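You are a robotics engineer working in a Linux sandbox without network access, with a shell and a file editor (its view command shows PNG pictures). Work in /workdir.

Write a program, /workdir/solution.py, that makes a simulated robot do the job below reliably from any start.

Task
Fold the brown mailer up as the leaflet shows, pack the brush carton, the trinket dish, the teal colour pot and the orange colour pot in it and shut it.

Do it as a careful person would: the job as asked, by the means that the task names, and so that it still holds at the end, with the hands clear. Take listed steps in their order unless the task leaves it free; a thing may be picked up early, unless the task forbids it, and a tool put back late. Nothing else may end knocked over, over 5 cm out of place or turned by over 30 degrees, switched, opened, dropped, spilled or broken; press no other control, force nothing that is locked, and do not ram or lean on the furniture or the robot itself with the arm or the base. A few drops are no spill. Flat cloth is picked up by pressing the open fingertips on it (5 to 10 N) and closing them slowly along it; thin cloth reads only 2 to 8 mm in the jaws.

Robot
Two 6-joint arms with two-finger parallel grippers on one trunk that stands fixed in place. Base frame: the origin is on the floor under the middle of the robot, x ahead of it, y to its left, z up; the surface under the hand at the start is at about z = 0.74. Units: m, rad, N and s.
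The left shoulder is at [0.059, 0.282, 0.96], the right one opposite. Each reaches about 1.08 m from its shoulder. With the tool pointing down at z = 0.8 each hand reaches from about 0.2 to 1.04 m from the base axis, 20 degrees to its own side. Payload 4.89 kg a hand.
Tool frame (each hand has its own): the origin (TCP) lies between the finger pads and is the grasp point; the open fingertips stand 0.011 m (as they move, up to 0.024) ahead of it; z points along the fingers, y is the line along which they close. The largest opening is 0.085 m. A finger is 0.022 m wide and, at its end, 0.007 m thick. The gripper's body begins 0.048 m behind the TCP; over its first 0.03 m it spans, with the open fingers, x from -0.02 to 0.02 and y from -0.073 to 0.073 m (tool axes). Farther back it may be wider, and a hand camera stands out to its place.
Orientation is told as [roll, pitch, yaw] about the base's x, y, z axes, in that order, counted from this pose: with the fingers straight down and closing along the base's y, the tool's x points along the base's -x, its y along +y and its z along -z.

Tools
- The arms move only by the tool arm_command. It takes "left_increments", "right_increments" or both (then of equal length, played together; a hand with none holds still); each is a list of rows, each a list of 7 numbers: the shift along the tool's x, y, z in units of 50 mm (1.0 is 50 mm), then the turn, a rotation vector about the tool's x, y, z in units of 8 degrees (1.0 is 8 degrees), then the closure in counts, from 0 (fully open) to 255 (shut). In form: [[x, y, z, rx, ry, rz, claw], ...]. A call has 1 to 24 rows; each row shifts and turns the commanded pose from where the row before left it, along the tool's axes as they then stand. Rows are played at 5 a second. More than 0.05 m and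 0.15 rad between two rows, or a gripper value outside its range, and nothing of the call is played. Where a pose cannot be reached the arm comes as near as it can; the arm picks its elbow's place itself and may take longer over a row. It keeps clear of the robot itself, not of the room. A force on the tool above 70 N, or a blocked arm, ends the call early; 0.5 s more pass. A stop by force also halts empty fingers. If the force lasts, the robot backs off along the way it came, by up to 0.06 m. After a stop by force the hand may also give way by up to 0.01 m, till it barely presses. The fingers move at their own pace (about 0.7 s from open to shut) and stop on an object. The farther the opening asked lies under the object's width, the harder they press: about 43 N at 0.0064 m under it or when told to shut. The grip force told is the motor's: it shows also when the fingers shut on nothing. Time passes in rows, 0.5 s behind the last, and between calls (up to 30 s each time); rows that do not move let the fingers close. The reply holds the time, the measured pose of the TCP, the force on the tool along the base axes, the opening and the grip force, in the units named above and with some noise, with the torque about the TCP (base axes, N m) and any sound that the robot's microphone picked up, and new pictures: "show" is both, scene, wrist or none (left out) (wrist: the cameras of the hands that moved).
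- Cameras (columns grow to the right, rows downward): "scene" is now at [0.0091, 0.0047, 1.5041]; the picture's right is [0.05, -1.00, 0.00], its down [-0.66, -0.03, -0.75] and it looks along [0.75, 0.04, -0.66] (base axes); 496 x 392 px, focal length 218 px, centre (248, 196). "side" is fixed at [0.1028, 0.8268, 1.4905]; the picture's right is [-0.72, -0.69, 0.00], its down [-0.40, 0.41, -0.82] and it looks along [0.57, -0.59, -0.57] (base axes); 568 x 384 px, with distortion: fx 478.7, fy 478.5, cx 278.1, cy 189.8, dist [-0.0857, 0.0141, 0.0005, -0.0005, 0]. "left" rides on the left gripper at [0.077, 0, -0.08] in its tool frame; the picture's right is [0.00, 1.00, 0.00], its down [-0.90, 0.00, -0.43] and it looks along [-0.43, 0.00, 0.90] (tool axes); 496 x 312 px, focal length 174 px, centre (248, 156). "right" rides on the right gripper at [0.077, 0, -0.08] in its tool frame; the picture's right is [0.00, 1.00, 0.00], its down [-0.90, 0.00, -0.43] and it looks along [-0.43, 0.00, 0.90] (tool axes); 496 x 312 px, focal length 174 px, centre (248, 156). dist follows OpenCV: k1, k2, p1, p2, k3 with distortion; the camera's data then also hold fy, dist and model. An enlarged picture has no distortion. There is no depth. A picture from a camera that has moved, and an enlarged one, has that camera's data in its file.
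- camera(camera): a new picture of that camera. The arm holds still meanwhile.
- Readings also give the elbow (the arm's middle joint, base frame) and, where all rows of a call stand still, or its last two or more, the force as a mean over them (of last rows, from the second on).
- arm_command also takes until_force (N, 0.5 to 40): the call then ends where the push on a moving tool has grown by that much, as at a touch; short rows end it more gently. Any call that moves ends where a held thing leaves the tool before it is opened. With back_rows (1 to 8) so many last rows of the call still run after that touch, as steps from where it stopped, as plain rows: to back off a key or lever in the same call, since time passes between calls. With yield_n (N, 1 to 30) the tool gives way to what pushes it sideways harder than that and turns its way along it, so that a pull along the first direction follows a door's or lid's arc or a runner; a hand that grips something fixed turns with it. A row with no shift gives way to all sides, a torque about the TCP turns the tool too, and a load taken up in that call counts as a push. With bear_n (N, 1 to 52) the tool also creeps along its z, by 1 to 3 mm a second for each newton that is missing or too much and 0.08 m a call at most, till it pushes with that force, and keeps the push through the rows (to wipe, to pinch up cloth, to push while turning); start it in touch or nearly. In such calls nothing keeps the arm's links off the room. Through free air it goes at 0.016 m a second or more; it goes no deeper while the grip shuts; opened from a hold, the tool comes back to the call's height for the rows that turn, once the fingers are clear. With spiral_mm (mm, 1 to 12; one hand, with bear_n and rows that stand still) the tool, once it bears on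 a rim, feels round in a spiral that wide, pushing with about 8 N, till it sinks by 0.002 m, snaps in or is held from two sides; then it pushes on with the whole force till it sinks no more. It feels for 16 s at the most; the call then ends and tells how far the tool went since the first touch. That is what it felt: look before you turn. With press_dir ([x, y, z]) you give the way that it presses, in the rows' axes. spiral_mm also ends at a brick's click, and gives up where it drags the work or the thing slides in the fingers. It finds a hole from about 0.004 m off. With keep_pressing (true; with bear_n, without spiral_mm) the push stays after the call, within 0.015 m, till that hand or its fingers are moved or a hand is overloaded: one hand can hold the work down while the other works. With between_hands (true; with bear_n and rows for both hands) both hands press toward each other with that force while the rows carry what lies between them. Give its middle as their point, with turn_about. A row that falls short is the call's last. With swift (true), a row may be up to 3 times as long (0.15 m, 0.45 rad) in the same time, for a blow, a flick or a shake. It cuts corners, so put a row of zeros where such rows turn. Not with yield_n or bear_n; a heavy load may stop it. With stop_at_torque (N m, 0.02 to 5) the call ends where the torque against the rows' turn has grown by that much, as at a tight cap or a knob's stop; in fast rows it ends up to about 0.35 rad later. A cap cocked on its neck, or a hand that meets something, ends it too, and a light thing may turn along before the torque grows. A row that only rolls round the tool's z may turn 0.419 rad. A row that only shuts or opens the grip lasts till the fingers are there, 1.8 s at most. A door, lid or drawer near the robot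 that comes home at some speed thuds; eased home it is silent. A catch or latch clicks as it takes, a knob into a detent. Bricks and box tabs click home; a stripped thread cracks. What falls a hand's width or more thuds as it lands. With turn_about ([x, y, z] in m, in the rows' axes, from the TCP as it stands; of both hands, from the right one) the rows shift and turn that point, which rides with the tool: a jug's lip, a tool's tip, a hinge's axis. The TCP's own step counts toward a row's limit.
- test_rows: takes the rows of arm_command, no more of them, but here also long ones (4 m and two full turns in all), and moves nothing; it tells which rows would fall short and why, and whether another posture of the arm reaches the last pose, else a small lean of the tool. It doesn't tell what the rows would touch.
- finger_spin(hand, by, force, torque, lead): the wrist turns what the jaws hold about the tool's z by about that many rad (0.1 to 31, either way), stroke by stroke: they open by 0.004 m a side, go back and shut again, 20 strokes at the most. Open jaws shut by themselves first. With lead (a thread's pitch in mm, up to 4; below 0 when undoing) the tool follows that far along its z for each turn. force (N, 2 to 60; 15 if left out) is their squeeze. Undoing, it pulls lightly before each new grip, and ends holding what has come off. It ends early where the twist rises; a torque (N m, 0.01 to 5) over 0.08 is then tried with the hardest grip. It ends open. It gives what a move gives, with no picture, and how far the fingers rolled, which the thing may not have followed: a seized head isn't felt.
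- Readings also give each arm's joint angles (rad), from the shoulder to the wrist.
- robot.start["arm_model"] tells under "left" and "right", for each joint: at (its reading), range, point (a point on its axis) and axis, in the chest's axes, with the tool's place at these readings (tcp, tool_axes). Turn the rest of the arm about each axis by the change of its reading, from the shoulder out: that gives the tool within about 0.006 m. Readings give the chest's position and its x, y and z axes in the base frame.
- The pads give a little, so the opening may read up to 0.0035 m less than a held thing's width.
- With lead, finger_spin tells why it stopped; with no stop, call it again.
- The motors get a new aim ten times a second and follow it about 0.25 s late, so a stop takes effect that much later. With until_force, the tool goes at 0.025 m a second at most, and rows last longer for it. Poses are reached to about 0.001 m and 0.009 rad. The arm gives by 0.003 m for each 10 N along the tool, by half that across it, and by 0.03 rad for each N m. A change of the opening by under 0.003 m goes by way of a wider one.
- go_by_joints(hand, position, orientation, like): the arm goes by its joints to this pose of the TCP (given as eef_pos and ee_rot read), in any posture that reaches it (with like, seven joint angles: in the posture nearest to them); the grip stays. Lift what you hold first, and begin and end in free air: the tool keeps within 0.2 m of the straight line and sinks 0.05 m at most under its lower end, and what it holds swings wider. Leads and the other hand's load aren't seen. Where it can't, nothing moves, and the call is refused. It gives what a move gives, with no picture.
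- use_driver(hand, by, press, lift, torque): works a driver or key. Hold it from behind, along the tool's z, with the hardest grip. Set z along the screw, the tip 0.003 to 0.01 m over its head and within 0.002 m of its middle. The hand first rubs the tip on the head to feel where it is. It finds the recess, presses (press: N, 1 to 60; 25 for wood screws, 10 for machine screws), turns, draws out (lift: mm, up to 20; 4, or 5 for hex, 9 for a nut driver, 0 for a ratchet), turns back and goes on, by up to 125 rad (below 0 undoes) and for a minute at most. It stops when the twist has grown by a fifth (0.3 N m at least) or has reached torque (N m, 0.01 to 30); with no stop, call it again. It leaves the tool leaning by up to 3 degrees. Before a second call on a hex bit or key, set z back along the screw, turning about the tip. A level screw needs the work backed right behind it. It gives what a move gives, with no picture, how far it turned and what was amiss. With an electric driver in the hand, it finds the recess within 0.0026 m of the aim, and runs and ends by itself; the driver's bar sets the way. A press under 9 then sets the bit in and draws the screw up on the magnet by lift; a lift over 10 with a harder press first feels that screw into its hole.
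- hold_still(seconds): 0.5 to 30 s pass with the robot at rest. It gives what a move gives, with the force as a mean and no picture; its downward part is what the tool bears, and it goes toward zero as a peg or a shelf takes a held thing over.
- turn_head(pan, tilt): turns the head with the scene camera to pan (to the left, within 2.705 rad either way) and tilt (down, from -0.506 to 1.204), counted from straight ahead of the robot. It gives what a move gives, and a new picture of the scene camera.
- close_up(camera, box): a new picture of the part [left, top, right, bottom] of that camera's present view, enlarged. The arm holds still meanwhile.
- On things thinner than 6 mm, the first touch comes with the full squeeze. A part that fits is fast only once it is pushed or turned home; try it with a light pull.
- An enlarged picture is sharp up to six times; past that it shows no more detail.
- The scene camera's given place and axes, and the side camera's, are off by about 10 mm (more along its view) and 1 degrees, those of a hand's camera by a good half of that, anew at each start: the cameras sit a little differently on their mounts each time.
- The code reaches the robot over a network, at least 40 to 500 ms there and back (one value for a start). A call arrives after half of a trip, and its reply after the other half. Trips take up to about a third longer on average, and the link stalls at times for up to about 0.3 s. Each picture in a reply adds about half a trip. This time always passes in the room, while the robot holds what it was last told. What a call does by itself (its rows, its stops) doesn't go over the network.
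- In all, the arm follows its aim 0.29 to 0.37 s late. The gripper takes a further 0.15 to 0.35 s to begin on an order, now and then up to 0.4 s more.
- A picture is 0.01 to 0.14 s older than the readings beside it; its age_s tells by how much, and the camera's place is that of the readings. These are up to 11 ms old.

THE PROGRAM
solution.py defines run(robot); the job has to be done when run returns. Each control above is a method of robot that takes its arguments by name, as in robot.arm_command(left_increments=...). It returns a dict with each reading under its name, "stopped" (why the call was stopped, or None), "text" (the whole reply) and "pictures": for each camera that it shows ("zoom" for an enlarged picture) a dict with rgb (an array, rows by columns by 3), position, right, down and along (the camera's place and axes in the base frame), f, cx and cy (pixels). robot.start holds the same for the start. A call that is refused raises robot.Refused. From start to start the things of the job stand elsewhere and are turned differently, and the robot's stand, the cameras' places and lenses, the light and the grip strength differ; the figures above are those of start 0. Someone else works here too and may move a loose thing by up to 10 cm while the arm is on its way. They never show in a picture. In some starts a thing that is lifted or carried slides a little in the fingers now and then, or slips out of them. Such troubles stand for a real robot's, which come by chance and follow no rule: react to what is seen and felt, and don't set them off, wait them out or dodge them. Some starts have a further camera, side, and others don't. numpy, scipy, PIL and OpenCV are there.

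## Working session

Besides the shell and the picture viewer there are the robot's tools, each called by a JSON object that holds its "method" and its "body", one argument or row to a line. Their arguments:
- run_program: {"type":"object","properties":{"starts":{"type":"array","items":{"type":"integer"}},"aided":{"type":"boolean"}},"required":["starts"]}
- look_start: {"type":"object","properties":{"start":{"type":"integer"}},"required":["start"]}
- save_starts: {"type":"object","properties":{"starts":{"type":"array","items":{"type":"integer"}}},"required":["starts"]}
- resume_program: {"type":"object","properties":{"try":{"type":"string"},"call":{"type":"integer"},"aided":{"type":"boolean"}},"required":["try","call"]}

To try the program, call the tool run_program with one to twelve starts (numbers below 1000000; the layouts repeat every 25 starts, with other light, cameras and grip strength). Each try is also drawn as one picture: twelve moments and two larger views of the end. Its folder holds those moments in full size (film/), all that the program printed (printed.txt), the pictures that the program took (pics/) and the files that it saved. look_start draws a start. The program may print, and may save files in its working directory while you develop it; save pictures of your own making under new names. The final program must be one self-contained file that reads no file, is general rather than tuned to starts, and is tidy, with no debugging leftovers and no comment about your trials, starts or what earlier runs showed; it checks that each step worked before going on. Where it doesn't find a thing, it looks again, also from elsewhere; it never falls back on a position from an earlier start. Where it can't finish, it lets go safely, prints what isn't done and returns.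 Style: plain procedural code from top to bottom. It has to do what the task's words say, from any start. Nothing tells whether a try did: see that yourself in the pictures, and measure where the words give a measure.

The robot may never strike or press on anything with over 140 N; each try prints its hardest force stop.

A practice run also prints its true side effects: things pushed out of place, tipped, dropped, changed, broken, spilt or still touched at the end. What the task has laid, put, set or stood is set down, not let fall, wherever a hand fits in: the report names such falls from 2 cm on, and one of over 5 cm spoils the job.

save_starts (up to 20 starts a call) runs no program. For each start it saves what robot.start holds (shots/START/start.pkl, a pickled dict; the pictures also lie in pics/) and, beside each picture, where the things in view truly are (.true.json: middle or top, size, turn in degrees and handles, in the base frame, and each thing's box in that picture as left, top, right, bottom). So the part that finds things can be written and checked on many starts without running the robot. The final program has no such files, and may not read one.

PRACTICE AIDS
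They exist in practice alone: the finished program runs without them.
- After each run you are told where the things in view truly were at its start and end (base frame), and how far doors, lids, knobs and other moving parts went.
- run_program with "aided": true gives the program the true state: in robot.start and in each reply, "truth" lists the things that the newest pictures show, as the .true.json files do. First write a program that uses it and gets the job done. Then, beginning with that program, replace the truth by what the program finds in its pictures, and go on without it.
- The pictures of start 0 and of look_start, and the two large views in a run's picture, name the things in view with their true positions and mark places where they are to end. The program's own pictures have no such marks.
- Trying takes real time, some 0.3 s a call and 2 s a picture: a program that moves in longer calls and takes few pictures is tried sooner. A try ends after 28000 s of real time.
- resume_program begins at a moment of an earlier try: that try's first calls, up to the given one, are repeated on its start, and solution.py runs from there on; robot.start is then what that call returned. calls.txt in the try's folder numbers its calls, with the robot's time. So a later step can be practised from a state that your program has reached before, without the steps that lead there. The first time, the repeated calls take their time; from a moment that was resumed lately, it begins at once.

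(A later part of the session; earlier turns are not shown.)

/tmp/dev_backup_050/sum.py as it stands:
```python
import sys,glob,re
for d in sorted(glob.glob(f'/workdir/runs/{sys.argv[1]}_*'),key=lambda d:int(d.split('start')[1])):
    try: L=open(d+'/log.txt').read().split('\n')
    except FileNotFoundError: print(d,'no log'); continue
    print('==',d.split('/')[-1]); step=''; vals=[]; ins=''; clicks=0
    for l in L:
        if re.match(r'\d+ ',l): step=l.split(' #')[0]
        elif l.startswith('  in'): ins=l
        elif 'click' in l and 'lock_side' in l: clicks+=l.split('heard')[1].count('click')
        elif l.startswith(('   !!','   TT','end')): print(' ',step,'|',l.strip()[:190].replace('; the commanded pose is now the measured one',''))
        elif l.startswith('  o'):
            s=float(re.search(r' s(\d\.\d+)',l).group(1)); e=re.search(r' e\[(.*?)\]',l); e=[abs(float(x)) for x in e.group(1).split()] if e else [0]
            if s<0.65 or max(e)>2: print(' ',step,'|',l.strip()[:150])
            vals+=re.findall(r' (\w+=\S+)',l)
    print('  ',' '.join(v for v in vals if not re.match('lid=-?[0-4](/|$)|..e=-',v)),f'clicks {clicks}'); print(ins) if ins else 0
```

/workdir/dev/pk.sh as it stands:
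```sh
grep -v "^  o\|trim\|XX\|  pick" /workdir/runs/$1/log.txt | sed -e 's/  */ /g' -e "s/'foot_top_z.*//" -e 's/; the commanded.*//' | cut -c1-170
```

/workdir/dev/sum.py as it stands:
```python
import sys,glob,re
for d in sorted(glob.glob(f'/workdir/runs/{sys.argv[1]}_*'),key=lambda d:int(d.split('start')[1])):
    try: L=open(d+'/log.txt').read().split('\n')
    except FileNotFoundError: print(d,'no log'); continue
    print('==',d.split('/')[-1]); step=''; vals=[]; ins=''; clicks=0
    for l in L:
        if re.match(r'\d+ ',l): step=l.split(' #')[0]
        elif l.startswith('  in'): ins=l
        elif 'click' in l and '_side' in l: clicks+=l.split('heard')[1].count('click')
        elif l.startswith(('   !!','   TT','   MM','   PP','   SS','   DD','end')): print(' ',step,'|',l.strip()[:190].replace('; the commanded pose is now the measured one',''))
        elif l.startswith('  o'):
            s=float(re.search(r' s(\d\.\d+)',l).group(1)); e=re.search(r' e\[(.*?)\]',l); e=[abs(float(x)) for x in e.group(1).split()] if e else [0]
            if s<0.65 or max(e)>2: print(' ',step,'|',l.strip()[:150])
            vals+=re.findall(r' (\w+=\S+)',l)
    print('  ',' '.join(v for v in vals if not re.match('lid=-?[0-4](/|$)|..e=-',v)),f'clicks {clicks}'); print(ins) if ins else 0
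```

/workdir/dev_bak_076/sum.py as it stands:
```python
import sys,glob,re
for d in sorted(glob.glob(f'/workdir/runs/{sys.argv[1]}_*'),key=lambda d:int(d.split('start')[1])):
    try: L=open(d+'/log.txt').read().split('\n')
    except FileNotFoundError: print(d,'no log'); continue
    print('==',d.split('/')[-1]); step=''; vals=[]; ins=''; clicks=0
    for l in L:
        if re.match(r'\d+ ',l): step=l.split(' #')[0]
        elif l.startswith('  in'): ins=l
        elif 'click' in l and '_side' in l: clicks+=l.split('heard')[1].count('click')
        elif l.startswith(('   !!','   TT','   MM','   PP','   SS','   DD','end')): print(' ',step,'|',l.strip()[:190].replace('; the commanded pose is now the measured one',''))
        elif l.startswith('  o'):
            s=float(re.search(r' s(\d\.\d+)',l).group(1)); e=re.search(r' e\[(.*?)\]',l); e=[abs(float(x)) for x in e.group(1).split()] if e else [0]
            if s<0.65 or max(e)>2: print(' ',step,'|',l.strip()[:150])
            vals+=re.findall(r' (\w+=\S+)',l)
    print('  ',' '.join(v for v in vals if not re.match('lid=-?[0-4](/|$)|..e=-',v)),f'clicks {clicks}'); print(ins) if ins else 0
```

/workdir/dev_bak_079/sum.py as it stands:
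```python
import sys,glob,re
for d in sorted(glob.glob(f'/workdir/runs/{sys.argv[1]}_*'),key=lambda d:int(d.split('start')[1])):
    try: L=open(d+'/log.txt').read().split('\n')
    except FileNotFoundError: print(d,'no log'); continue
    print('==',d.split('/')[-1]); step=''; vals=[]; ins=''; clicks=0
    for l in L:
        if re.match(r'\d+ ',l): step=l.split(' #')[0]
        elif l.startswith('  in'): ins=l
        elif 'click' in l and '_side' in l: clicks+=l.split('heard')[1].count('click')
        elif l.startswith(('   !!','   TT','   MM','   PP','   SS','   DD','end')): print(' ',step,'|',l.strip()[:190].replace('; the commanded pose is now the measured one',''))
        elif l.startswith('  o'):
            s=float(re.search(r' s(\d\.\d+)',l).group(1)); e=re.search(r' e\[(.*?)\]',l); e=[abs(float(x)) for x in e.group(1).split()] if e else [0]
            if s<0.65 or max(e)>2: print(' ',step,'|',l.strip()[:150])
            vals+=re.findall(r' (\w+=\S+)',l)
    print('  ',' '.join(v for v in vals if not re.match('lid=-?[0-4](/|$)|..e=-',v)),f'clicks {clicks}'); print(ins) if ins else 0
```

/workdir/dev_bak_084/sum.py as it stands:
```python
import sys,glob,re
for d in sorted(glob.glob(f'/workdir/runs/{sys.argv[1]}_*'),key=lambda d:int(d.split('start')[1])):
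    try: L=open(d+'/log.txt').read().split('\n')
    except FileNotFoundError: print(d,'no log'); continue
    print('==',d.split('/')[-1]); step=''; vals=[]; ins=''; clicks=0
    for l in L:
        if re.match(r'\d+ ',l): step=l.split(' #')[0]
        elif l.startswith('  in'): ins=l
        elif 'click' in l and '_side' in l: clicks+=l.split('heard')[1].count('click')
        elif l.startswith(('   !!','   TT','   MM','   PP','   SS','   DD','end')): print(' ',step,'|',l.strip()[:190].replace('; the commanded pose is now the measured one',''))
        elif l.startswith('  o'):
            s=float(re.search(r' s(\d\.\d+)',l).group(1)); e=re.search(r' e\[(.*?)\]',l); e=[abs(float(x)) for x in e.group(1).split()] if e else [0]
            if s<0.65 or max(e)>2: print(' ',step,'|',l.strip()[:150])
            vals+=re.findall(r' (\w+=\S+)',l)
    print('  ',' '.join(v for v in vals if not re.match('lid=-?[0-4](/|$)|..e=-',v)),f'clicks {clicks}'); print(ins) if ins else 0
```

{"method": "run_program", "body": {
  "starts": [118,119,128,131,107,134],
  "aided": true
}}

```text
start 118: the program ran to its end; ended at 813 s after 581 calls; force stops 0; side effects: none; picture: runs/086_start118/film.png
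truly, at the start (base frame, m): brown mailer middle [0.725, 0.008, 0.741], turned -124.0 degrees; brush carton middle [0.687, 0.32, 0.749], turned 108.0 degrees; brown mailer inside top [0.728, 0.006, 0.742], turned -124.0 degrees; trinket dish middle [0.895, 0.329, 0.75], turned -39.0 degrees; colour pot middle [1.026, -0.113, 0.75], turned -74.0 degrees; colour pot middle [0.838, -0.338, 0.75], turned 119.0 degrees; brown mailer right inner wall middle [0.625, -0.137, 0.741], turned to 0.0 degrees (shut 90.0, open 0.0); pouring collar middle [0.69, -0.45, 0.746], turned -90.0 degrees; brown mailer right wall top middle [0.642, -0.113, 0.741], turned to -0.0 degrees (shut 90.0, open 0.0); brown mailer right back ear middle [0.728, -0.131, 0.741], turned to 0.0 degrees (shut 90.0, open 0.0); mould key middle [0.785, -0.423, 0.748], turned -90.0 degrees; brown mailer right outer wall middle [0.658, -0.089, 0.741], turned to -0.0 degrees (shut 90.0, open 0.0); brown mailer right lid wing middle [0.804, -0.171, 0.741], turned to 0.0 degrees (shut 90.0, open 0.0); plaster cup model middle [0.685, -0.545, 0.766], turned -90.0 degrees; mould key middle [0.84, -0.418, 0.748], turned -90.0 degrees; brown mailer right front ear middle [0.594, -0.039, 0.741], turned to -0.0 degrees (shut 90.0, open 0.0)
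truly, at the end (base frame, m): brown mailer middle [0.663, 0.005, 0.741], turned -91.0 degrees; brush carton middle [0.699, 0.023, 0.751], turned 88.0 degrees; brown mailer inside top [0.667, 0.005, 0.742], turned -91.0 degrees; trinket dish middle [0.653, 0.024, 0.752], turned -40.0 degrees; colour pot middle [0.684, -0.044, 0.752], turned -76.0 degrees; colour pot middle [0.639, -0.042, 0.752], turned 117.0 degrees; letter d block middle [0.68, 0.505, 0.76], turned 94.0 degrees; pouring collar middle [0.69, -0.45, 0.746], turned -90.0 degrees; plaster cup model middle [0.685, -0.545, 0.766], turned -90.0 degrees; letter e block middle [0.68, 0.555, 0.76], turned -93.0 degrees; letter a block middle [0.74, 0.505, 0.76], turned -85.0 degrees; letter m block middle [0.74, 0.555, 0.76], turned -92.0 degrees; foot ring middle [0.69, -0.63, 0.745], turned -90.0 degrees; type tray middle [0.71, 0.605, 0.745], turned -90.0 degrees; letter a block middle [0.68, 0.655, 0.76], turned -94.0 degrees; mould key middle [0.785, -0.423, 0.748], turned -90.0 degrees
truly, parts that move: brown mailer right inner wall turns from 90 (shut) to 0 (open) degrees: 0 at the start, 0 to 94.5 on the way, 91.8 at the end; brown mailer right wall top turns from 90 (shut) to 0 (open) degrees: -0 at the start, -0 to 101.6 on the way, 87.4 at the end; brown mailer right back ear turns from 90 (shut) to 0 (open) degrees: 0 at the start, -45.6 to 164.8 on the way, 89.5 at the end; brown mailer right outer wall turns from 90 (shut) to 0 (open) degrees: -0 at the start, -0.1 to 90.7 on the way, 89.5 at the end; brown mailer right lid wing turns from 90 (shut) to 0 (open) degrees: 0 at the start, -0.2 to 164.6 on the way, 94.6 at the end; brown mailer right front ear turns from 90 (shut) to 0 (open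) degrees: -0 at the start, -45.3 to 166.2 on the way, 89.5 at the end; brown mailer front wall turns from 90 (shut) to 0 (open) degrees: 0 at the start, 0 to 157 on the way, 85.9 at the end; brown mailer back wall turns from 90 (shut) to 0 (open) degrees: -0 at the start, -0.1 to 156.7 on the way, 91.4 at the end
The mailer is folded, packed and shut.

start 119: the program ran to its end; ended at 870 s after 598 calls; force stops 0; side effects: none; picture: runs/086_start119/film.png
truly, at the start (base frame, m): brown mailer middle [0.732, -0.045, 0.741], turned -90.0 degrees; brush carton middle [0.922, 0.244, 0.749], turned -87.0 degrees; brown mailer inside top [0.736, -0.045, 0.742], turned -90.0 degrees; trinket dish middle [0.779, 0.26, 0.75], turned 127.0 degrees; colour pot middle [0.883, -0.267, 0.75], turned 8.0 degrees; colour pot middle [0.692, -0.326, 0.75], turned -62.0 degrees; brown mailer left front ear middle [0.65, 0.068, 0.741], turned to -0.0 degrees (shut 90.0, open 0.0); brown mailer right front ear middle [0.651, -0.158, 0.741], turned to -0.0 degrees (shut 90.0, open 0.0); brown mailer left inner wall middle [0.731, 0.131, 0.741], turned to 0.0 degrees (shut 90.0, open 0.0); brown mailer right inner wall middle [0.733, -0.221, 0.741], turned to 0.0 degrees (shut 90.0, open 0.0); brown mailer left wall top middle [0.731, 0.102, 0.741], turned to 0.0 degrees (shut 90.0, open 0.0); brown mailer right wall top middle [0.733, -0.192, 0.741], turned to 0.0 degrees (shut 90.0, open 0.0); brown mailer right outer wall middle [0.733, -0.163, 0.741], turned to -0.0 degrees (shut 90.0, open 0.0); brown mailer left outer wall middle [0.732, 0.073, 0.741], turned to -0.0 degrees (shut 90.0, open 0.0); pouring collar middle [0.69, -0.45, 0.746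], turned -90.0 degrees; brown mailer front wall middle [0.649, -0.045, 0.741], turned to 0.0 degrees (shut 90.0, open 0.0)
truly, at the end (base frame, m): brown mailer middle [0.663, -0.001, 0.741], turned -91.0 degrees; brush carton middle [0.697, 0.02, 0.751], turned -91.0 degrees; brown mailer inside top [0.667, -0.001, 0.742], turned -91.0 degrees; trinket dish middle [0.651, 0.017, 0.752], turned 130.0 degrees; colour pot middle [0.684, -0.048, 0.752], turned 12.0 degrees; colour pot middle [0.64, -0.049, 0.752], turned -63.0 degrees; letter d block middle [0.68, 0.505, 0.76], turned 94.0 degrees; pouring collar middle [0.69, -0.45, 0.746], turned -90.0 degrees; plaster cup model middle [0.685, -0.545, 0.766], turned -90.0 degrees; letter e block middle [0.68, 0.555, 0.76], turned -93.0 degrees; letter h block middle [0.68, 0.605, 0.76], turned -87.0 degrees; letter a block middle [0.74, 0.505, 0.76], turned -85.0 degrees; letter m block middle [0.74, 0.555, 0.76], turned -92.0 degrees; foot ring middle [0.69, -0.63, 0.745], turned -90.0 degrees; type tray middle [0.71, 0.605, 0.745], turned -90.0 degrees; letter a block middle [0.68, 0.655, 0.76], turned -94.0 degrees
truly, parts that move: brown mailer left front ear turns from 90 (shut) to 0 (open) degrees: -0 at the start, -48.1 to 165.3 on the way, 89.6 at the end; brown mailer right front ear turns from 90 (shut) to 0 (open) degrees: -0 at the start, -48.1 to 165.3 on the way, 89.5 at the end; brown mailer left inner wall turns from 90 (shut) to 0 (open) degrees: 0 at the start, 0 to 95.5 on the way, 92.1 at the end; brown mailer right inner wall turns from 90 (shut) to 0 (open) degrees: 0 at the start, 0 to 101.3 on the way, 91.5 at the end; brown mailer left wall top turns from 90 (shut) to 0 (open) degrees: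 0 at the start, 0 to 100.5 on the way, 87.1 at the end; brown mailer right wall top turns from 90 (shut) to 0 (open) degrees: 0 at the start, 0 to 101.9 on the way, 87.7 at the end; brown mailer right outer wall turns from 90 (shut) to 0 (open) degrees: -0 at the start, -0.1 to 90.8 on the way, 89.5 at the end; brown mailer left outer wall turns from 90 (shut) to 0 (open) degrees: -0 at the start, -0.2 to 91.6 on the way, 89.5 at the end
pack: what the hand held has slipped out
The mailer is folded, packed and shut.

start 128: the program ran to its end; ended at 954 s after 653 calls; force stops 0; side effects: none; picture: runs/086_start128/film.png
truly, at the start (base frame, m): brown mailer middle [0.86, -0.097, 0.741], turned 88.0 degrees; brush carton middle [0.963, 0.17, 0.749], turned 20.0 degrees; brown mailer inside top [0.856, -0.097, 0.742], turned 88.0 degrees; trinket dish middle [0.889, 0.25, 0.75], turned -95.0 degrees; colour pot middle [1.023, -0.339, 0.75], turned -57.0 degrees; colour pot middle [0.831, -0.351, 0.75], turned 15.0 degrees; brown mailer right lid wing middle [0.697, 0.012, 0.741], turned to 0.0 degrees (shut 90.0, open 0.0); brown mailer left lid wing middle [0.69, -0.193, 0.741], turned to 0.0 degrees (shut 90.0, open 0.0); brown mailer right back ear middle [0.783, 0.019, 0.741], turned to 0.0 degrees (shut 90.0, open 0.0); brown mailer right inner wall middle [0.867, 0.079, 0.741], turned to 0.0 degrees (shut 90.0, open 0.0); brown mailer right wall top middle [0.865, 0.051, 0.741], turned to 0.0 degrees (shut 90.0, open 0.0); brown mailer left back ear middle [0.775, -0.207, 0.741], turned to 0.0 degrees (shut 90.0, open 0.0); letter d block middle [0.73, 0.405, 0.76], turned 94.0 degrees; brown mailer right outer wall middle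 [0.864, 0.021, 0.741], turned to -0.0 degrees (shut 90.0, open 0.0); brown mailer tuck flap middle [0.617, -0.088, 0.741], turned to -0.0 degrees (shut 90.0, open 0.0); brass thumb nut middle [0.88, 0.315, 0.746], turned -90.0 degrees
truly, at the end (base frame, m): brown mailer middle [0.71, -0.038, 0.741], turned -89.0 degrees; brush carton middle [0.744, -0.015, 0.751], turned -90.0 degrees; brown mailer inside top [0.714, -0.038, 0.742], turned -89.0 degrees; trinket dish middle [0.699, -0.018, 0.752], turned -49.0 degrees; colour pot middle [0.732, -0.084, 0.752], turned -56.0 degrees; colour pot middle [0.689, -0.087, 0.752], turned 12.0 degrees; letter d block middle [0.73, 0.405, 0.76], turned 94.0 degrees; letter e block middle [0.73, 0.455, 0.76], turned -93.0 degrees; letter h block middle [0.73, 0.505, 0.76], turned -87.0 degrees; letter a block middle [0.73, 0.555, 0.76], turned -94.0 degrees; pouring collar middle [0.74, -0.55, 0.746], turned -90.0 degrees; type tray middle [0.76, 0.505, 0.745], turned -90.0 degrees; letter m block middle [0.79, 0.455, 0.76], turned -92.0 degrees; letter a block middle [0.79, 0.405, 0.76], turned -85.0 degrees; letter k block middle [0.79, 0.505, 0.76], turned -86.0 degrees; letter d block middle [0.79, 0.555, 0.76], turned 87.0 degrees
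truly, parts that move: brown mailer right lid wing turns from 90 (shut) to 0 (open) degrees: 0 at the start, 0 to 168.1 on the way, 96.4 at the end; brown mailer left lid wing turns from 90 (shut) to 0 (open) degrees: 0 at the start, -0.2 to 165.8 on the way, 95 at the end; brown mailer right back ear turns from 90 (shut) to 0 (open) degrees: 0 at the start, -41.4 to 157.8 on the way, 89.5 at the end; brown mailer right inner wall turns from 90 (shut) to 0 (open) degrees: 0 at the start, -0.5 to 95.6 on the way, 92 at the end; brown mailer right wall top turns from 90 (shut) to 0 (open) degrees: 0 at the start, 0 to 102.1 on the way, 87.2 at the end; brown mailer left back ear turns from 90 (shut) to 0 (open) degrees: 0 at the start, -41.4 to 164.2 on the way, 89.5 at the end; brown mailer right outer wall turns from 90 (shut) to 0 (open) degrees: -0 at the start, -0.1 to 90.9 on the way, 89.5 at the end; brown mailer tuck flap turns from 90 (shut) to 0 (open) degrees: -0 at the start, -0 to 113.8 on the way, 90.1 at the end
fold_side: the right wall has not closed over the ears
The mailer is folded, packed and shut.

start 131: the program ran to its end; ended at 1102 s after 717 calls; force stops 0; side effects: none; picture: runs/086_start131/film.png
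truly, at the start (base frame, m): brown mailer middle [0.814, -0.205, 0.741], turned 14.0 degrees; brush carton middle [0.745, 0.205, 0.749], turned 147.0 degrees; brown mailer inside top [0.813, -0.201, 0.742], turned 14.0 degrees; trinket dish middle [0.987, 0.155, 0.75], turned -74.0 degrees; colour pot middle [0.956, -0.345, 0.75], turned 148.0 degrees; colour pot middle [0.767, -0.437, 0.75], turned -58.0 degrees; letter d block middle [0.73, 0.405, 0.76], turned 94.0 degrees; brown mailer left inner wall middle [0.643, -0.247, 0.741], turned to -0.0 degrees (shut 90.0, open 0.0); brown mailer tuck flap middle [0.756, 0.032, 0.741], turned to -0.0 degrees (shut 90.0, open 0.0); letter a block middle [0.79, 0.405, 0.76], turned -85.0 degrees; brown mailer left wall top middle [0.671, -0.24, 0.741], turned to -0.0 degrees (shut 90.0, open 0.0); brass thumb nut middle [0.88, 0.315, 0.746], turned -90.0 degrees; brown mailer left front ear middle [0.724, -0.311, 0.741], turned to -0.0 degrees (shut 90.0, open 0.0); letter e block middle [0.73, 0.455, 0.76], turned -93.0 degrees; brown mailer left outer wall middle [0.699, -0.233, 0.741], turned to -0.0 degrees (shut 90.0, open 0.0); letter m block middle [0.79, 0.455, 0.76], turned -92.0 degrees
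truly, at the end (base frame, m): brown mailer middle [0.711, -0.039, 0.741], turned -89.0 degrees; brush carton middle [0.744, -0.019, 0.751], turned 92.0 degrees; brown mailer inside top [0.715, -0.039, 0.742], turned -89.0 degrees; trinket dish middle [0.698, -0.021, 0.752], turned -72.0 degrees; colour pot middle [0.735, -0.088, 0.752], turned 151.0 degrees; colour pot middle [0.694, -0.09, 0.752], turned -58.0 degrees; letter d block middle [0.73, 0.405, 0.76], turned 94.0 degrees; letter e block middle [0.73, 0.455, 0.76], turned -93.0 degrees; letter h block middle [0.73, 0.505, 0.76], turned -87.0 degrees; letter a block middle [0.73, 0.555, 0.76], turned -94.0 degrees; pouring collar middle [0.74, -0.55, 0.746], turned -90.0 degrees; type tray middle [0.76, 0.505, 0.745], turned -90.0 degrees; letter a block middle [0.79, 0.405, 0.76], turned -85.0 degrees; letter m block middle [0.79, 0.455, 0.76], turned -92.0 degrees; letter k block middle [0.79, 0.505, 0.76], turned -86.0 degrees; letter d block middle [0.79, 0.555, 0.76], turned 87.0 degrees
truly, parts that move: brown mailer left inner wall turns from 90 (shut) to 0 (open) degrees: -0 at the start, -0 to 100.1 on the way, 91.9 at the end; brown mailer tuck flap turns from 90 (shut) to 0 (open) degrees: -0 at the start, -0 to 114.1 on the way, 90.4 at the end; brown mailer left wall top turns from 90 (shut) to 0 (open) degrees: -0 at the start, -0 to 100.3 on the way, 87.3 at the end; brown mailer left front ear turns from 90 (shut) to 0 (open) degrees: -0 at the start, -40.3 to 164.5 on the way, 89.7 at the end; brown mailer left outer wall turns from 90 (shut) to 0 (open) degrees: -0 at the start, -0.2 to 91.6 on the way, 89.5 at the end; brown mailer back wall turns from 90 (shut) to 0 (open) degrees: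 -0 at the start, -0.1 to 156.9 on the way, 91.4 at the end; brown mailer left back ear turns from 90 (shut) to 0 (open) degrees: 0 at the start, -46.2 to 165.2 on the way, 89.5 at the end; brown mailer lid turns from 90 (shut) to 0 (open) degrees: -0 at the start, -9 to 88.9 on the way, 88.9 at the end
fold_side: the right wall has not closed over the ears
fold_side: the right wall has not closed over the ears
The mailer is folded, packed and shut.

start 107: the program ran to its end; ended at 1129 s after 617 calls; force stops 0; side effects: none; picture: runs/086_start107/film.png
truly, at the start (base frame, m): brown mailer middle [0.838, 0.059, 0.741], turned 87.0 degrees; brush carton middle [0.745, 0.313, 0.749], turned -151.0 degrees; brown mailer inside top [0.834, 0.059, 0.742], turned 87.0 degrees; trinket dish middle [0.985, 0.229, 0.75], turned 167.0 degrees; colour pot middle [0.709, -0.234, 0.75], turned -116.0 degrees; colour pot middle [0.969, -0.379, 0.75], turned 167.0 degrees; letter d block middle [0.73, 0.455, 0.76], turned 94.0 degrees; letter a block middle [0.79, 0.455, 0.76], turned -85.0 degrees; brown mailer right lid wing middle [0.677, 0.171, 0.741], turned to 0.0 degrees (shut 90.0, open 0.0); brown mailer right back ear middle [0.763, 0.176, 0.741], turned to 0.0 degrees (shut 90.0, open 0.0); letter e block middle [0.73, 0.505, 0.76], turned -93.0 degrees; brown mailer right inner wall middle [0.847, 0.235, 0.741], turned to 0.0 degrees (shut 90.0, open 0.0); brass thumb nut middle [0.88, 0.365, 0.746], turned -90.0 degrees; brown mailer right wall top middle [0.846, 0.206, 0.741], turned to 0.0 degrees (shut 90.0, open 0.0); letter m block middle [0.79, 0.505, 0.76], turned -92.0 degrees; brown mailer right outer wall middle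 [0.844, 0.177, 0.741], turned to -0.0 degrees (shut 90.0, open 0.0)
truly, at the end (base frame, m): brown mailer middle [0.71, -0.03, 0.741], turned -90.0 degrees; brush carton middle [0.745, -0.009, 0.751], turned 90.0 degrees; brown mailer inside top [0.714, -0.03, 0.742], turned -90.0 degrees; trinket dish middle [0.696, -0.012, 0.752], turned 167.0 degrees; colour pot middle [0.731, -0.078, 0.752], turned -115.0 degrees; colour pot middle [0.689, -0.079, 0.752], turned 169.0 degrees; letter d block middle [0.73, 0.455, 0.76], turned 94.0 degrees; letter e block middle [0.73, 0.505, 0.76], turned -93.0 degrees; letter h block middle [0.73, 0.555, 0.76], turned -87.0 degrees; pouring collar middle [0.74, -0.5, 0.746], turned -90.0 degrees; plaster cup model middle [0.735, -0.595, 0.766], turned -90.0 degrees; letter a block middle [0.73, 0.605, 0.76], turned -94.0 degrees; letter a block middle [0.79, 0.455, 0.76], turned -85.0 degrees; letter m block middle [0.79, 0.505, 0.76], turned -92.0 degrees; type tray middle [0.76, 0.555, 0.745], turned -90.0 degrees; letter k block middle [0.79, 0.555, 0.76], turned -86.0 degrees
truly, parts that move: brown mailer right lid wing turns from 90 (shut) to 0 (open) degrees: 0 at the start, -0.4 to 167.5 on the way, 97 at the end; brown mailer right back ear turns from 90 (shut) to 0 (open) degrees: 0 at the start, -40.1 to 161.9 on the way, 89.5 at the end; brown mailer right inner wall turns from 90 (shut) to 0 (open) degrees: 0 at the start, 0 to 95.7 on the way, 90.6 at the end; brown mailer right wall top turns from 90 (shut) to 0 (open) degrees: 0 at the start, 0 to 102.5 on the way, 88.6 at the end; brown mailer right outer wall turns from 90 (shut) to 0 (open) degrees: -0 at the start, -0.1 to 90.8 on the way, 89.5 at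 the end; brown mailer lid turns from 90 (shut) to 0 (open) degrees: -0 at the start, -8.9 to 88.5 on the way, 88.5 at the end; brown mailer back wall turns from 90 (shut) to 0 (open) degrees: -0 at the start, -0 to 155.4 on the way, 91.4 at the end; brown mailer tuck flap turns from 90 (shut) to 0 (open) degrees: -0 at the start, -0 to 108.7 on the way, 90.7 at the end
The mailer is folded, packed and shut.

start 134: the program ran to its end; ended at 915 s after 639 calls; force stops 0; side effects: none; picture: runs/086_start134/film.png
truly, at the start (base frame, m): brown mailer middle [0.782, -0.054, 0.741], turned -102.0 degrees; brush carton middle [0.701, 0.191, 0.749], turned 79.0 degrees; brown mailer inside top [0.786, -0.055, 0.742], turned -102.0 degrees; trinket dish middle [0.8, 0.307, 0.75], turned -9.0 degrees; colour pot middle [0.862, -0.215, 0.75], turned 172.0 degrees; colour pot middle [0.884, -0.294, 0.75], turned -117.0 degrees; brown mailer right inner wall middle [0.744, -0.226, 0.741], turned to 0.0 degrees (shut 90.0, open 0.0); brown mailer right wall top middle [0.75, -0.198, 0.741], turned to 0.0 degrees (shut 90.0, open 0.0); brown mailer right outer wall middle [0.757, -0.169, 0.741], turned to -0.0 degrees (shut 90.0, open 0.0); brown mailer right front ear middle [0.678, -0.147, 0.741], turned to -0.0 degrees (shut 90.0, open 0.0); brown mailer right back ear middle [0.837, -0.182, 0.741], turned to -0.0 degrees (shut 90.0, open 0.0); mould key middle [0.785, -0.423, 0.748], turned -90.0 degrees; pouring collar middle [0.69, -0.45, 0.746], turned -90.0 degrees; mould key middle [0.84, -0.418, 0.748], turned -90.0 degrees; brown mailer front wall middle [0.702, -0.036, 0.741], turned to 0.0 degrees (shut 90.0, open 0.0); brown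 mailer right lid wing middle [0.923, -0.191, 0.741], turned to 0.0 degrees (shut 90.0, open 0.0)
truly, at the end (base frame, m): brown mailer middle [0.665, -0.002, 0.741], turned -89.0 degrees; brush carton middle [0.7, 0.017, 0.751], turned -90.0 degrees; brown mailer inside top [0.669, -0.002, 0.742], turned -89.0 degrees; trinket dish middle [0.653, 0.016, 0.752], turned -8.0 degrees; colour pot middle [0.687, -0.05, 0.752], turned 172.0 degrees; colour pot middle [0.648, -0.049, 0.752], turned -117.0 degrees; letter d block middle [0.68, 0.505, 0.76], turned 94.0 degrees; pouring collar middle [0.69, -0.45, 0.746], turned -90.0 degrees; plaster cup model middle [0.685, -0.545, 0.766], turned -90.0 degrees; letter e block middle [0.68, 0.555, 0.76], turned -93.0 degrees; letter h block middle [0.68, 0.605, 0.76], turned -87.0 degrees; letter a block middle [0.74, 0.505, 0.76], turned -85.0 degrees; letter m block middle [0.74, 0.555, 0.76], turned -92.0 degrees; foot ring middle [0.69, -0.63, 0.745], turned -90.0 degrees; type tray middle [0.71, 0.605, 0.745], turned -90.0 degrees; letter a block middle [0.68, 0.655, 0.76], turned -94.0 degrees
truly, parts that move: brown mailer right inner wall turns from 90 (shut) to 0 (open) degrees: 0 at the start, 0 to 93.6 on the way, 92 at the end; brown mailer right wall top turns from 90 (shut) to 0 (open) degrees: 0 at the start, 0 to 101.5 on the way, 87.2 at the end; brown mailer right outer wall turns from 90 (shut) to 0 (open) degrees: -0 at the start, -0.1 to 90.7 on the way, 89.5 at the end; brown mailer right front ear turns from 90 (shut) to 0 (open) degrees: -0 at the start, -30.9 to 166.8 on the way, 89.5 at the end; brown mailer right back ear turns from 90 (shut) to 0 (open) degrees: -0 at the start, -34.9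 to 160.1 on the way, 89.5 at the end; brown mailer front wall turns from 90 (shut) to 0 (open) degrees: 0 at the start, 0 to 153.7 on the way, 85.9 at the end; brown mailer right lid wing turns from 90 (shut) to 0 (open) degrees: 0 at the start, -0.3 to 164.5 on the way, 94.4 at the end; brown mailer back wall turns from 90 (shut) to 0 (open) degrees: -0 at the start, -0 to 154.2 on the way, 91.4 at the end
fold_side: the tabs of the left wall have not clicked in
The mailer is folded, packed and shut.
```

```bash
cd /workdir; python dev/sum.py 086 | cut -c1-200
```

```text
== 086_start107
  2 make_room | PP park teal pot [ 708.8 -234.     0. ]
  8 fold_side('left',) | !! #312 close_side:1281 stopped in row 10 (left hand): the held thing left the tool
  17 shut_lid | !! #594 shut_lid:1557 stopped in row 1 (right hand): the held thing left the tool
  19 step_aside | end 1128.5
   fw=83 bw=0 bw=27/26 bw=93 fw=96 bw=83 fw=84 rbe=92 rfe=90/91 bw=85 fw=82 lbe=91 lfe=90/94 low=1/0 liw=7 low=88/90 bw=86 row=-1/0 riw=20 row=90/90 bw=86 lw=99/96 rw=103/97 tf=56 bw=92 lid=76 lid=90 
  in tp[-49  23] op[-50 -20] bc[19 36] td[ 18 -14] | bc[21 35 11]y-0 td[ 18 -14  12] cp[-48  22  12] cp[-49 -20  12]
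== 086_start118
  2 make_room | PP park teal pot [1024.9 -113.8    0. ]
  5 fold_back_wall | o15 #157 crease_back_ s0.64 [652.    1.5  -0.6] e[ 1.  -0.  -0.2] bw=25/24 (fw 84)
  17 shut_lid | !! #558 shut_lid:1557 stopped in row 1 (right hand): the held thing left the tool
  19 step_aside | end 813.0
   fw=79 bw=-0 bw=25/24 bw=96 fw=88 bw=85 fw=82 rbe=95 rfe=90/91 bw=87 fw=82 lbe=89 lfe=90/90 low=1/-0 liw=4 liw=6 low=89/90 bw=86 row=0/0 riw=16 row=90/90 bw=86 lw=96/96 rw=96/95 tf=58 bw=92 lid=77 l
  in tp[-49  23] op[-49 -23] bc[26 39] td[ 17 -10] | bc[20 35 11]y-0 td[ 18 -11  12] cp[-48  22  12] cp[-48 -23  12]
== 086_start119
  3 bring_home | MM #62 trinket dish now at [797. 197. 750.] {'yaw': 130.0, 'tilt': 0, 'foot_top_z': [0.74, 0.76]}
  4 raise_front_wall | PP park trinket dish [797.4 195.9   0. ]
  10 pack('teal pot',) | !! #368 put_in:1358 stopped in row 11 (right hand): the held thing left the tool
  10 pack('teal pot',) | TT what the hand held has slipped out
  17 shut_lid | !! #573 shut_lid:1557 stopped in row 2 (right hand): the held thing left the tool
  19 step_aside | end 869.9
   fw=81 bw=-0 bw=22/22 bw=95 fw=90 bw=85 fw=82 rbe=91 rfe=90/91 bw=86 fw=80 lbe=92 lfe=90/91 low=1/0 liw=15 low=90/90 bw=87 row=-0/0 riw=20 row=90/90 bw=86 lw=94/94 rw=99/97 tf=57 bw=92 lid=77 lid=84
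  in tp[-48  22] bc[21 35] td[ 17 -13] op[-50 -21] | bc[21 34 11]y-0 td[ 18 -13  12] cp[-47  22  12] cp[-49 -21  12]
== 086_start128
  2 make_room | PP park brush carton [962.9 169.6  19.7]
  9 fold_side('right',) | TT the right wall has not closed over the ears
  17 shut_lid | !! #628 shut_lid:1557 stopped in row 1 (right hand): the held thing left the tool
  17 shut_lid | !! #631 shut_lid:1557 stopped in row 1 (right hand): the held thing left the tool
  17 shut_lid | !! #632 shut_lid:1557 stopped in row 1 (right hand): the held thing left the tool
  19 step_aside | end 954.4
   fw=83 bw=0 bw=25/25 bw=95 fw=88 bw=81 fw=82 rbe=86 rfe=90/94 bw=86 fw=80 lbe=90 lfe=90/91 low=1/0 liw=15 low=89/90 bw=88 row=0/0 riw=19 row=52/51 row=89/90 bw=87 lw=98/95 rw=100/96 tf=56 bw=92 lid=
  in tp[-46  22] op[-49 -22] bc[21 35] td[ 20 -12] | bc[23 34 11]y-0 td[ 20 -12  12] cp[-45  21  12] cp[-49 -22  12]
== 086_start131
  2 make_room | PP park brush carton [744.1 203.7 146.9]
  2 make_room | PP park trinket dish [985.2 152.9   0. ]
  9 fold_side('right',) | !! #385 close_side:1281 stopped in row 10 (right hand): the held thing left the tool
  9 fold_side('right',) | TT the right wall has not closed over the ears
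  9 fold_side('right',) | o40 #417 approach s0.64 [714.5 -39.    0.5] e[ 0.4 -0.  -0.4] (fw 86)
  9 fold_side('right',) | TT the right wall has not closed over the ears
  9 fold_side('right',) | o42 #459 approach s0.61 [715.4 -39.6   0.7] e[ 0.4 -0.1  0. ] (fw 86)
  17 shut_lid | !! #694 shut_lid:1557 stopped in row 1 (right hand): the held thing left the tool
  17 shut_lid | !! #696 shut_lid:1557 stopped in row 1 (right hand): the held thing left the tool
  19 step_aside | end 1101.5
   fw=107 bw=-0 bw=25/25 bw=96 fw=88 bw=82 fw=79 rbe=83 rfe=90/96 bw=86 fw=80 lbe=93 lfe=90/91 low=-0/0 liw=13 low=90/90 bw=88 row=-0/0 riw=19 row=52/51 row=53/52 row=90/90 bw=88 lw=100/98 rw=101/96 t
  in tp[-49  23] op[-52 -18] bc[18 34] td[ 18 -14] | bc[20 33 11]y0 td[ 18 -13  12] cp[-48  23  12] cp[-51 -18  12]
== 086_start134
  2 make_room | PP park teal pot [ 861.9 -214.8    0. ]
  2 make_room | PP park brush carton [701.2 191.2  78.7]
  8 fold_side('left',) | !! #289 close_side:1281 stopped in row 10 (left hand): the held thing left the tool
  8 fold_side('left',) | TT the tabs of the left wall have not clicked in
  17 shut_lid | !! #615 shut_lid:1557 stopped in row 1 (right hand): the held thing left the tool
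  17 shut_lid | !! #617 shut_lid:1557 stopped in row 1 (right hand): the held thing left the tool
  19 step_aside | end 915.1
   fw=82 bw=-0 bw=24/24 bw=94 fw=88 bw=84 fw=81 rbe=89 rfe=90/92 bw=81 fw=81 lbe=92 lfe=90/90 low=1/0 liw=14 low=51/51 low=90/90 bw=87 row=0/0 riw=19 row=89/90 bw=86 lw=100/98 rw=94/94 tf=56 bw=92 lid
  in tp[-48  22] op[-48 -18] bc[18 35] td[ 18 -14] | bc[20 34 11]y-0 td[ 18 -14  12] cp[-48  21  12] cp[-47 -18  12]
```

```bash
cd /workdir; for s in 128 131 134; do echo == $s; sed -n '/^8 fold/,/^10 pack/p' runs/086_start$s/log.txt | sed -e 's/  */ /g' | cut -c1-140; done; grep -h "hold\| up " runs/086_start118/log.txt | sed -e 's/  */ /g' | head -24
```

```text
== 128
8 fold_side('left',) #257 t363
 o27 #264 make_room s0.95 [714.9 -39.7 1.9] e[ 0.9 0.3 -0.1]
 o28 #268 get_set s0.94 [714.4 -39.5 2. ] e[0.4 0.1 0.1] low=1/0 (rw 8) (rfe 94)
 o29 #272 approach s0.89 [714.2 -39.7 2.1] e[ 0.3 -0.2 -0.1] (rw 8) (rfe 94) (fw 85)
 hold r #275 f[-5.7 -1.5 21.8] h3.8
 o30 #283 crease_side s0.86 [715.1 -39.8 2.2] e[ 0.1 -0. 0.2] liw=15 (rfe 94) (fw 85) (rw 8)
 !! #309 lock_side:1301 heard: click, click
 up r f[-0.8 -1.5 24.2] d[ 2. -0.5 -1. ] sunk13.1
 o31 #317 fold_side s0.88 [716.4 -39.5 1.8] e[ 0.7 -0.2 -0.4] low=89/90 bw=88 lid=-2 (rw 8) (rfe 94)
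9 fold_side('right',) #317 t460
 o32 #324 make_room s0.86 [716.6 -39.6 1.7] e[ 0.6 -0.6 -0.3]
 o33 #328 approach s0.78 [716.9 -39.6 1.6] e[ 1. -0.4 -0.6] (fw 86)
 o34 #337 get_set s0.91 [709.8 -37.9 0.7] e[ 0.2 -0.2 -0.2] row=0/0 (rw 8) (rfe 94)
 o35 #341 approach s0.78 [710.4 -37.9 0.7] e[ 0.4 0. -0.4] (fw 86)
 hold l #344 f[-5.2 2. 21.8] h3.8
 o36 #352 crease_side s0.76 [711. -37.7 0.6] e[ 1. 0. -0.1] riw=19 (fw 86) (rfe 94)
 XX #375 the right wall has not closed over the ears [0.3, 70.5] [-1.3 1.5 25.8] [0.1 0.5 0.6]
 TT the right wall has not closed over the ears
 up l f[-0.2 1.5 26.6] d[ 2.2 1.2 -1.1] sunk14.3
9 fold_side('right',) #383 t570
 o37 #390 make_room s0.83 [711.8 -38. 0.6] e[ 0.8 0. -0.4]
 o38 #394 get_set s0.77 [711.4 -38.1 0.6] e[ 0.8 -0.1 -0.3] row=52/51 (rw 8) (rwt 57) (riw 56)
 o39 #398 approach s0.65 [711.5 -38. 0.6] e[ 0.6 -0.1 -0.6] (fw 86)
 hold l #401 f[-3.6 1.8 21.3] h4.0
 !! #418 squeeze_side:1290 heard: click, click
 up l f[-1.6 1.1 26.2] d[ 1.4 -0.3 -1.1] sunk14.2
 o40 #432 fold_side s0.84 [712.4 -38.3 0.7] e[ 0.7 -0.3 -0.2] row=89/90 bw=87 lid=-1 (rw 8)
10 pack('teal pot',) #432 t642
== 131
8 fold_side('left',) #283 t421
 o29 #290 make_room s0.91 [710.5 -38.8 0.8] e[ 0.5 -0.8 -0.2]
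 o30 #294 get_set s0.89 [710.2 -38.6 0.9] e[ 0.2 -0.3 0.2] low=-0/0 (rw 10) (rfe 96)
 o31 #298 approach s0.91 [710.5 -38.6 0.8] e[ 0.5 -0.3 0.1] (rw 10) (rfe 96) (fw 85)
 hold r #301 f[-5.7 -1.4 21.8] h3.6
 o32 #309 crease_side s0.85 [711.5 -39.2 0.9] e[ 0.6 -0.2 -0. ] liw=13 (fw 85) (rfe 96) (rw 10)
 !! #329 squeeze_side:1290 heard: click, click
 up r f[-0.8 -0.6 25.6] d[ 2.2 0.3 -1.1] sunk13.8
 o33 #343 fold_side s0.89 [712.7 -38.4 0.6] e[ 0.7 0.3 -0.1] low=90/90 bw=88 lid=-2 (rw 10) (rfe 96)
9 fold_side('right',) #343 t522
 o34 #350 make_room s0.86 [712.7 -38.6 0.5] e[ 0.7 0.4 -0.5]
 o35 #354 get_set s0.88 [712.5 -38.8 0.7] e[ 0.5 -0.1 -0. ] row=-0/0 (rw 10) (rfe 96)
 o36 #358 approach s0.76 [712.3 -38.8 0.7] e[ 0.3 -0.1 0.1] (fw 86)
 hold l #361 f[-6. 2.6 21.8] h3.9
 o37 #369 crease_side s0.67 [713.6 -38.4 0.6] e[ 0.6 0.3 -0.1] riw=19 (fw 86) (rfe 96)
 !! #385 close_side:1281 stopped in row 10 (right hand): the held thing left the tool; the commanded pose is now the measured one
 XX #394 the right wall has not closed over the ears [0.1, 70.6] [-2.6 0.5 26.2] [-0.1 -0.2 0.4]
 TT the right wall has not closed over the ears
 up l f[-3. 1. 27.1] d[ 2.7 0.7 -1. ] sunk13.8
9 fold_side('right',) #402 t623
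 o38 #409 make_room s0.85 [714.8 -38.8 0.3] e[ 0.8 0.2 -0.7]
 o39 #413 get_set s0.76 [714.5 -39.1 0.6] e[ 0.5 -0.1 -0.1] row=52/51 (rw 10) (rwt 58) (riw 38)
 o40 #417 approach s0.64 [714.5 -39. 0.5] e[ 0.4 -0. -0.4] (fw 86)
 hold l #420 f[-5.7 2.2 21.7] h4.0
 XX #440 the right wall has not closed over the ears [0.1, 70.4] [-2.2 1.5 26.6] [ 0.5 0.8 -0.7]
 TT the right wall has not closed over the ears
 up l f[-1.7 1.1 26.9] d[ 2. -0.8 -1.2] sunk15.9
9 fold_side('right',) #448 t696
 o41 #455 make_room s0.73 [715.8 -39.4 0.5] e[ 0.8 -0.4 -0.5]
 o42 #459 approach s0.61 [715.4 -39.6 0.7] e[ 0.4 -0.1 0. ] (fw 86)
 o43 #468 get_set s0.80 [708.5 -39.5 0.8] e[ 0.5 -0.2 0. ] row=53/52 (rw 10) (rwt 58) (riw 55)
 o44 #472 approach s0.69 [708.4 -39.3 0.6] e[ 0.4 0.1 -0.1] (fw 86)
 hold l #475 f[-5.3 2.2 22. ] h3.9
 !! #498 lock_side:1301 heard: click, click
 up l f[-1.6 1.5 24.6] d[ 2. -1.1 -1.2] sunk14.3
 o45 #506 fold_side s0.82 [709.8 -39.8 0.7] e[ 0.8 -0.1 0. ] row=90/90 bw=88 lid=-1 (rw 10)
10 pack('teal pot',) #506 t786
== 134
8 fold_side('left',) #248 t341
 o25 #255 make_room s0.98 [656.3 -3. 0.4] e[0.3 0. 0.4]
 o26 #259 get_set s0.98 [656. -2.8 0.3] e[0.4 0.2 0.1] low=1/0
 o27 #263 approach s0.96 [655.9 -2.9 0.4] e[-0.1 0.1 0.4]
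 hold r #266 f[-5.3 -2. 21.2] h3.9
 o28 #274 crease_side s0.93 [657. -3.1 0.3] e[-0. -0. 0.3] liw=14
 !! #289 close_side:1281 stopped in row 10 (left hand): the held thing left the tool; the commanded pose is now the measured one
 XX #307 the tabs of the left wall have not clicked in [0.0, 0.0] [-0.7 -0.4 0.2] [-1. -1.4 25.7]
 TT the tabs of the left wall have not clicked in
 up r f[-1.5 -1.1 25.9] d[ 4.1 1.7 -1.1] sunk15.1
8 fold_side('left',) #315 t448
 o29 #322 make_room s0.71 [658. -2.5 0.2] e[-0. 0.5 0.2]
 o30 #326 get_set s0.68 [657.8 -2.9 0.1] e[ 0.1 -0.3 -0.2] low=51/51 (liw 61)
 o31 #330 approach s0.70 [658. -2.9 0.1] e[ 0. -0.2 -0.2] (fw 85) (liw 61)
 hold r #333 f[-5.6 -1.8 21.5] h4.1
 !! #356 lock_side:1301 heard: click, click
 up r f[-2.1 -0.9 26.1] d[ 2.2 -0.2 -1. ] sunk14.7
 o32 #364 fold_side s0.93 [659. -2.5 0.2] e[ 0.3 0.1 -0.1] low=90/90 bw=87 lid=-0
9 fold_side('right',) #364 t520
 o33 #371 make_room s0.98 [659.1 -2.6 0.3] e[0.1 0.4 0.3]
 o34 #375 get_set s0.93 [658.8 -2.5 0.1] e[ 0.1 0.2 -0.2] row=0/0
 o35 #379 approach s0.91 [658.7 -2.5 0.1] e[-0.2 0.2 -0.3] (fw 86)
 hold l #382 f[-5.1 1.9 21.9] h3.9
 o36 #390 crease_side s0.89 [659.9 -1.9 0.2] e[0.9 0.1 0.2] riw=19 (fw 86)
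 !! #411 squeeze_side:1290 heard: click, click
 up l f[-0.2 1.9 26.2] d[ 0.3 -0.8 -1.2] sunk14.6
 o37 #425 fold_side s0.91 [660.6 -2.1 0.3] e[ 0.6 -0.1 -0.2] row=89/90 bw=86 lid=0
10 pack('teal pot',) #425 t618
 hold l #97 f[-6.5 1.5 23. ] h6.0
 up l f[-3.9 -0.3 26.8] d[ 0. -0.1 0.7] sunk11.3
 hold l #142 f[-7. 1.4 23.5] h5.8
 up l f[-6.4 1.9 25.6] d[0.6 0. 0.7] sunk10.0
 hold l #151 f[-3.6 -0.3 24.6] h7.7
 up l f[-3.7 0. 26.6] d[0.7 0.6 2.4] sunk8.8
 hold l #191 f[-5.3 1.6 23. ] h3.9
 up l f[-4.3 0.4 25.6] d[ 0. 0.8 -0.9] sunk12.8
 hold r #224 f[-5.6 -2.1 21.6] h3.8
 up r f[-4. -2.1 26.6] d[ 0.5 -0.1 -1.3] sunk14.1
 hold r #257 f[-5.5 -2.3 21.6] h3.7
 up r f[-1.2 -1.5 25.4] d[ 1.7 0.7 -1.2] sunk13.9
 hold l #325 f[-5.8 2.1 21.6] h3.8
 up l f[-1. 1.5 26.6] d[ 2.6 1.6 -1.2] sunk14.7
 hold l #549 f[-5.6 0.4 21.5] h52.5
 up l f[-1.7 -0.2 24.1] d[ 1.5 0.2 -1. ] sunk15.3
```

```bash
cd /workdir; awk '$1>=335 && $1<=447 && $2=="r"' runs/086_start131/aim.txt | cut -c1-100; sed -n '385,394p' runs/086_start131/calls.txt; cat dev/tr.py | head -20
```

```text
338 r 8 -1.3 0.5 -13.8 0.16 -0.42 -0.19 0.5 let_up 289
339 r 1 2.5 0.0 -0.7 -0.1 0.55 0.39 1.0 unpin 1061
340 r 2 0.4 2.3 1.3 -0.09 -0.0 0.05 1.0 rest 298
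344 r 3 2.8 -2.2 0.4 0.0 -0.29 0.11 0.7 step_aside 302
351 r 4 0.1 -1.6 -1.3 -0.2 -0.0 -0.02 0.6 rest 298
362 r 5 -1.4 -0.1 0.5 0.06 0.17 -0.05 0.3 crease_side 1225
363 r 6 -0.1 -4.6 1.5 -0.58 0.22 -0.16 12.0 crease_side 1226
364 r 6 -0.1 -2.3 3.7 -0.12 0.17 -0.05 8.8 crease_side 1227
365 r 6 0.0 0.3 0.9 0.11 0.17 -0.05 1.1 crease_side 1228
366 r 7 0.2 1.0 0.5 0.03 0.06 -0.06 0.8 rest 298
370 r 8 0.5 1.7 1.7 -0.16 -0.0 0.0 1.1 lift_side 1243
371 r 9 -0.2 0.9 0.5 -0.29 0.16 0.07 1.6 lift_side 1244
372 r 10 -1.3 -0.6 -1.2 0.0 -0.24 -0.03 0.7 lift_side 1247
373 r 11 -0.6 1.6 -1.5 -0.11 -0.0 -0.11 1.2 stand_side 1252
374 r 12 0.7 -0.4 -0.3 -0.11 -0.0 -0.11 0.9 stand_side 1253
375 r 13 0.9 -0.6 -0.3 -0.11 -0.0 -0.11 2.0 stand_side 1254
376 r 14 0.5 -0.3 -0.1 0.08 0.1 -0.11 2.5 press_ridge 1262
377 r 14 0.7 -0.1 9.7 0.34 -0.27 0.02 22.0 press_ridge 1263
378 r 14 0.6 0.7 11.3 0.0 -0.52 -0.05 26.1 press_ridge 1264
379 r 14 0.6 0.6 13.0 0.01 -0.52 0.0 28.4 bear_down 1037
380 r 14 0.7 0.5 13.8 0.01 -0.63 0.0 30.9 bear_down 1037
382 r 14 -0.3 -0.2 0.1 -0.06 -0.11 0.08 0.3 press_ridge 1269
383 r 15 -0.7 0.2 -0.7 -0.11 -0.12 0.11 0.9 close_side 1279
384 r 16 -1.1 0.7 0.7 -0.22 -0.12 0.22 1.0 close_side 1280
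386 r 1 0.6 -0.4 2.3 0.51 0.23 0.11 1.3 close_side 1281
387 r 2 0.6 0.9 4.5 0.23 0.0 -0.01 9.2 squeeze_side 1287
388 r 2 0.6 2.3 4.2 0.92 -0.22 0.11 10.7 squeeze_side 1287
389 r 2 0.5 3.3 4.2 0.98 -0.28 0.11 10.9 squeeze_side 1287
390 r 2 0.5 3.1 4.1 0.98 -0.28 0.11 9.9 squeeze_side 1287
391 r 2 0.4 3.0 11.3 0.92 -0.28 0.11 20.7 squeeze_side 1290
392 r 2 -0.9 1.1 0.5 0.17 -0.11 -0.35 0.5 squeeze_side 1291
393 r 3 0.4 -0.5 0.5 0.17 -0.11 -0.35 1.1 squeeze_side 1292
394 r 4 0.1 -0.2 2.4 0.13 -0.2 -0.26 0.5 squeeze_side 1293
396 r 5 1.0 -0.3 0.9 0.1 -0.05 -0.21 0.6 tries 1625
397 r 6 0.8 -0.6 1.1 0.2 -0.04 -0.12 0.6 tries 1625
398 r 7 0.9 -0.6 1.4 -0.0 0.11 0.29 0.9 withdraw 1611
403 r 8 0.7 -0.3 2.1 -0.0 0.11 0.29 0.5 step_aside 302
410 r 9 1.4 -0.9 2.0 -0.32 0.11 0.12 0.9 rest 298
421 r 10 -1.6 1.5 1.3 0.12 0.0 0.11 1.0 stand_side 1252
422 r 11 -0.4 -0.3 1.2 0.12 0.0 -0.01 0.4 stand_side 1253
423 r 12 -0.1 -0.3 0.1 0.12 0.0 -0.01 1.1 stand_side 1254
424 r 13 0.9 -0.3 0.7 -0.09 0.1 -0.01 2.3 press_ridge 1262
425 r 14 0.8 -1.8 9.7 -0.0 -0.0 -0.06 20.5 press_ridge 1263
426 r 14 1.1 0.2 10.8 0.17 -0.17 -0.06 21.3 press_ridge 1264
427 r 14 1.1 0.3 14.3 0.12 -0.17 -0.06 32.1 bear_down 1037
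429 r 14 -0.0 0.5 0.3 -0.06 0.16 -0.0 1.3 press_ridge 1269
430 r 15 -0.1 -1.8 0.2 -0.16 0.11 -0.19 0.9 close_side 1279
431 r 16 -0.7 -1.2 0.2 -0.22 -0.0 -0.08 1.7 close_side 1280
432 r 17 -0.2 0.3 -0.6 -0.0 0.23 0.04 0.5 close_side 1281
433 r 18 0.0 1.5 2.8 -0.12 0.23 0.04 8.5 squeeze_side 1287
434 r 18 -0.1 2.3 3.0 0.63 0.12 0.15 10.8 squeeze_side 1287
435 r 18 0.3 2.3 3.2 0.92 0.12 0.1 8.5 squeeze_side 1287
436 r 18 0.4 2.1 3.1 0.92 0.12 0.1 7.7 squeeze_side 1287
437 r 18 0.1 1.5 9.9 0.8 0.12 0.1 21.4 squeeze_side 1290
438 r 18 0.3 0.2 -0.4 -0.23 0.11 0.1 0.5 squeeze_side 1291
439 r 19 -0.7 -0.0 -0.1 -0.23 0.11 0.1 1.0 squeeze_side 1292
440 r 20 -1.1 1.2 0.0 -0.22 -0.01 0.09 1.2 squeeze_side 1293
442 r 21 -0.6 1.0 -0.8 -0.21 0.11 0.09 0.9 tries 1625
443 r 22 -0.7 2.0 -1.0 -0.08 0.1 0.08 0.8 tries 1625
444 r 23 0.1 0.1 1.0 0.11 0.11 0.11 1.3 withdraw 1611
385 597.1 s arm_command
386 598.2 s arm_command
387 599.6 s arm_command
388 601.5 s arm_command
389 602.5 s arm_command
390 603.5 s arm_command
391 605.1 s arm_command
392 606.8 s arm_command
393 608.5 s arm_command
394 609.7 s arm_command
import sys,re
for l in open(f'/workdir/runs/{sys.argv[1]}/log.txt'):
    l=l.rstrip()
    if l.startswith('    '):
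        a=dict(re.findall(r'(\w+)=(\S+)',l)); f=re.search(r'f\[(.*?)\]',l).group(1).split(); d=re.search(r'd\[(.*?)\]',l).group(1).split()
        g=lambda *k:next((a[x] for x in k if x in a),'-')
        print(l.split()[0][:3]+l.split()[0][-3:],'dz',d[2],'f',f[1],f[2],re.search(r' w\S+',l).group(0),'/'.join([g('low','row'),g('lwt','rwt'),g('liw','riw')]),g('bw'))
    else: print(l[:110])
```

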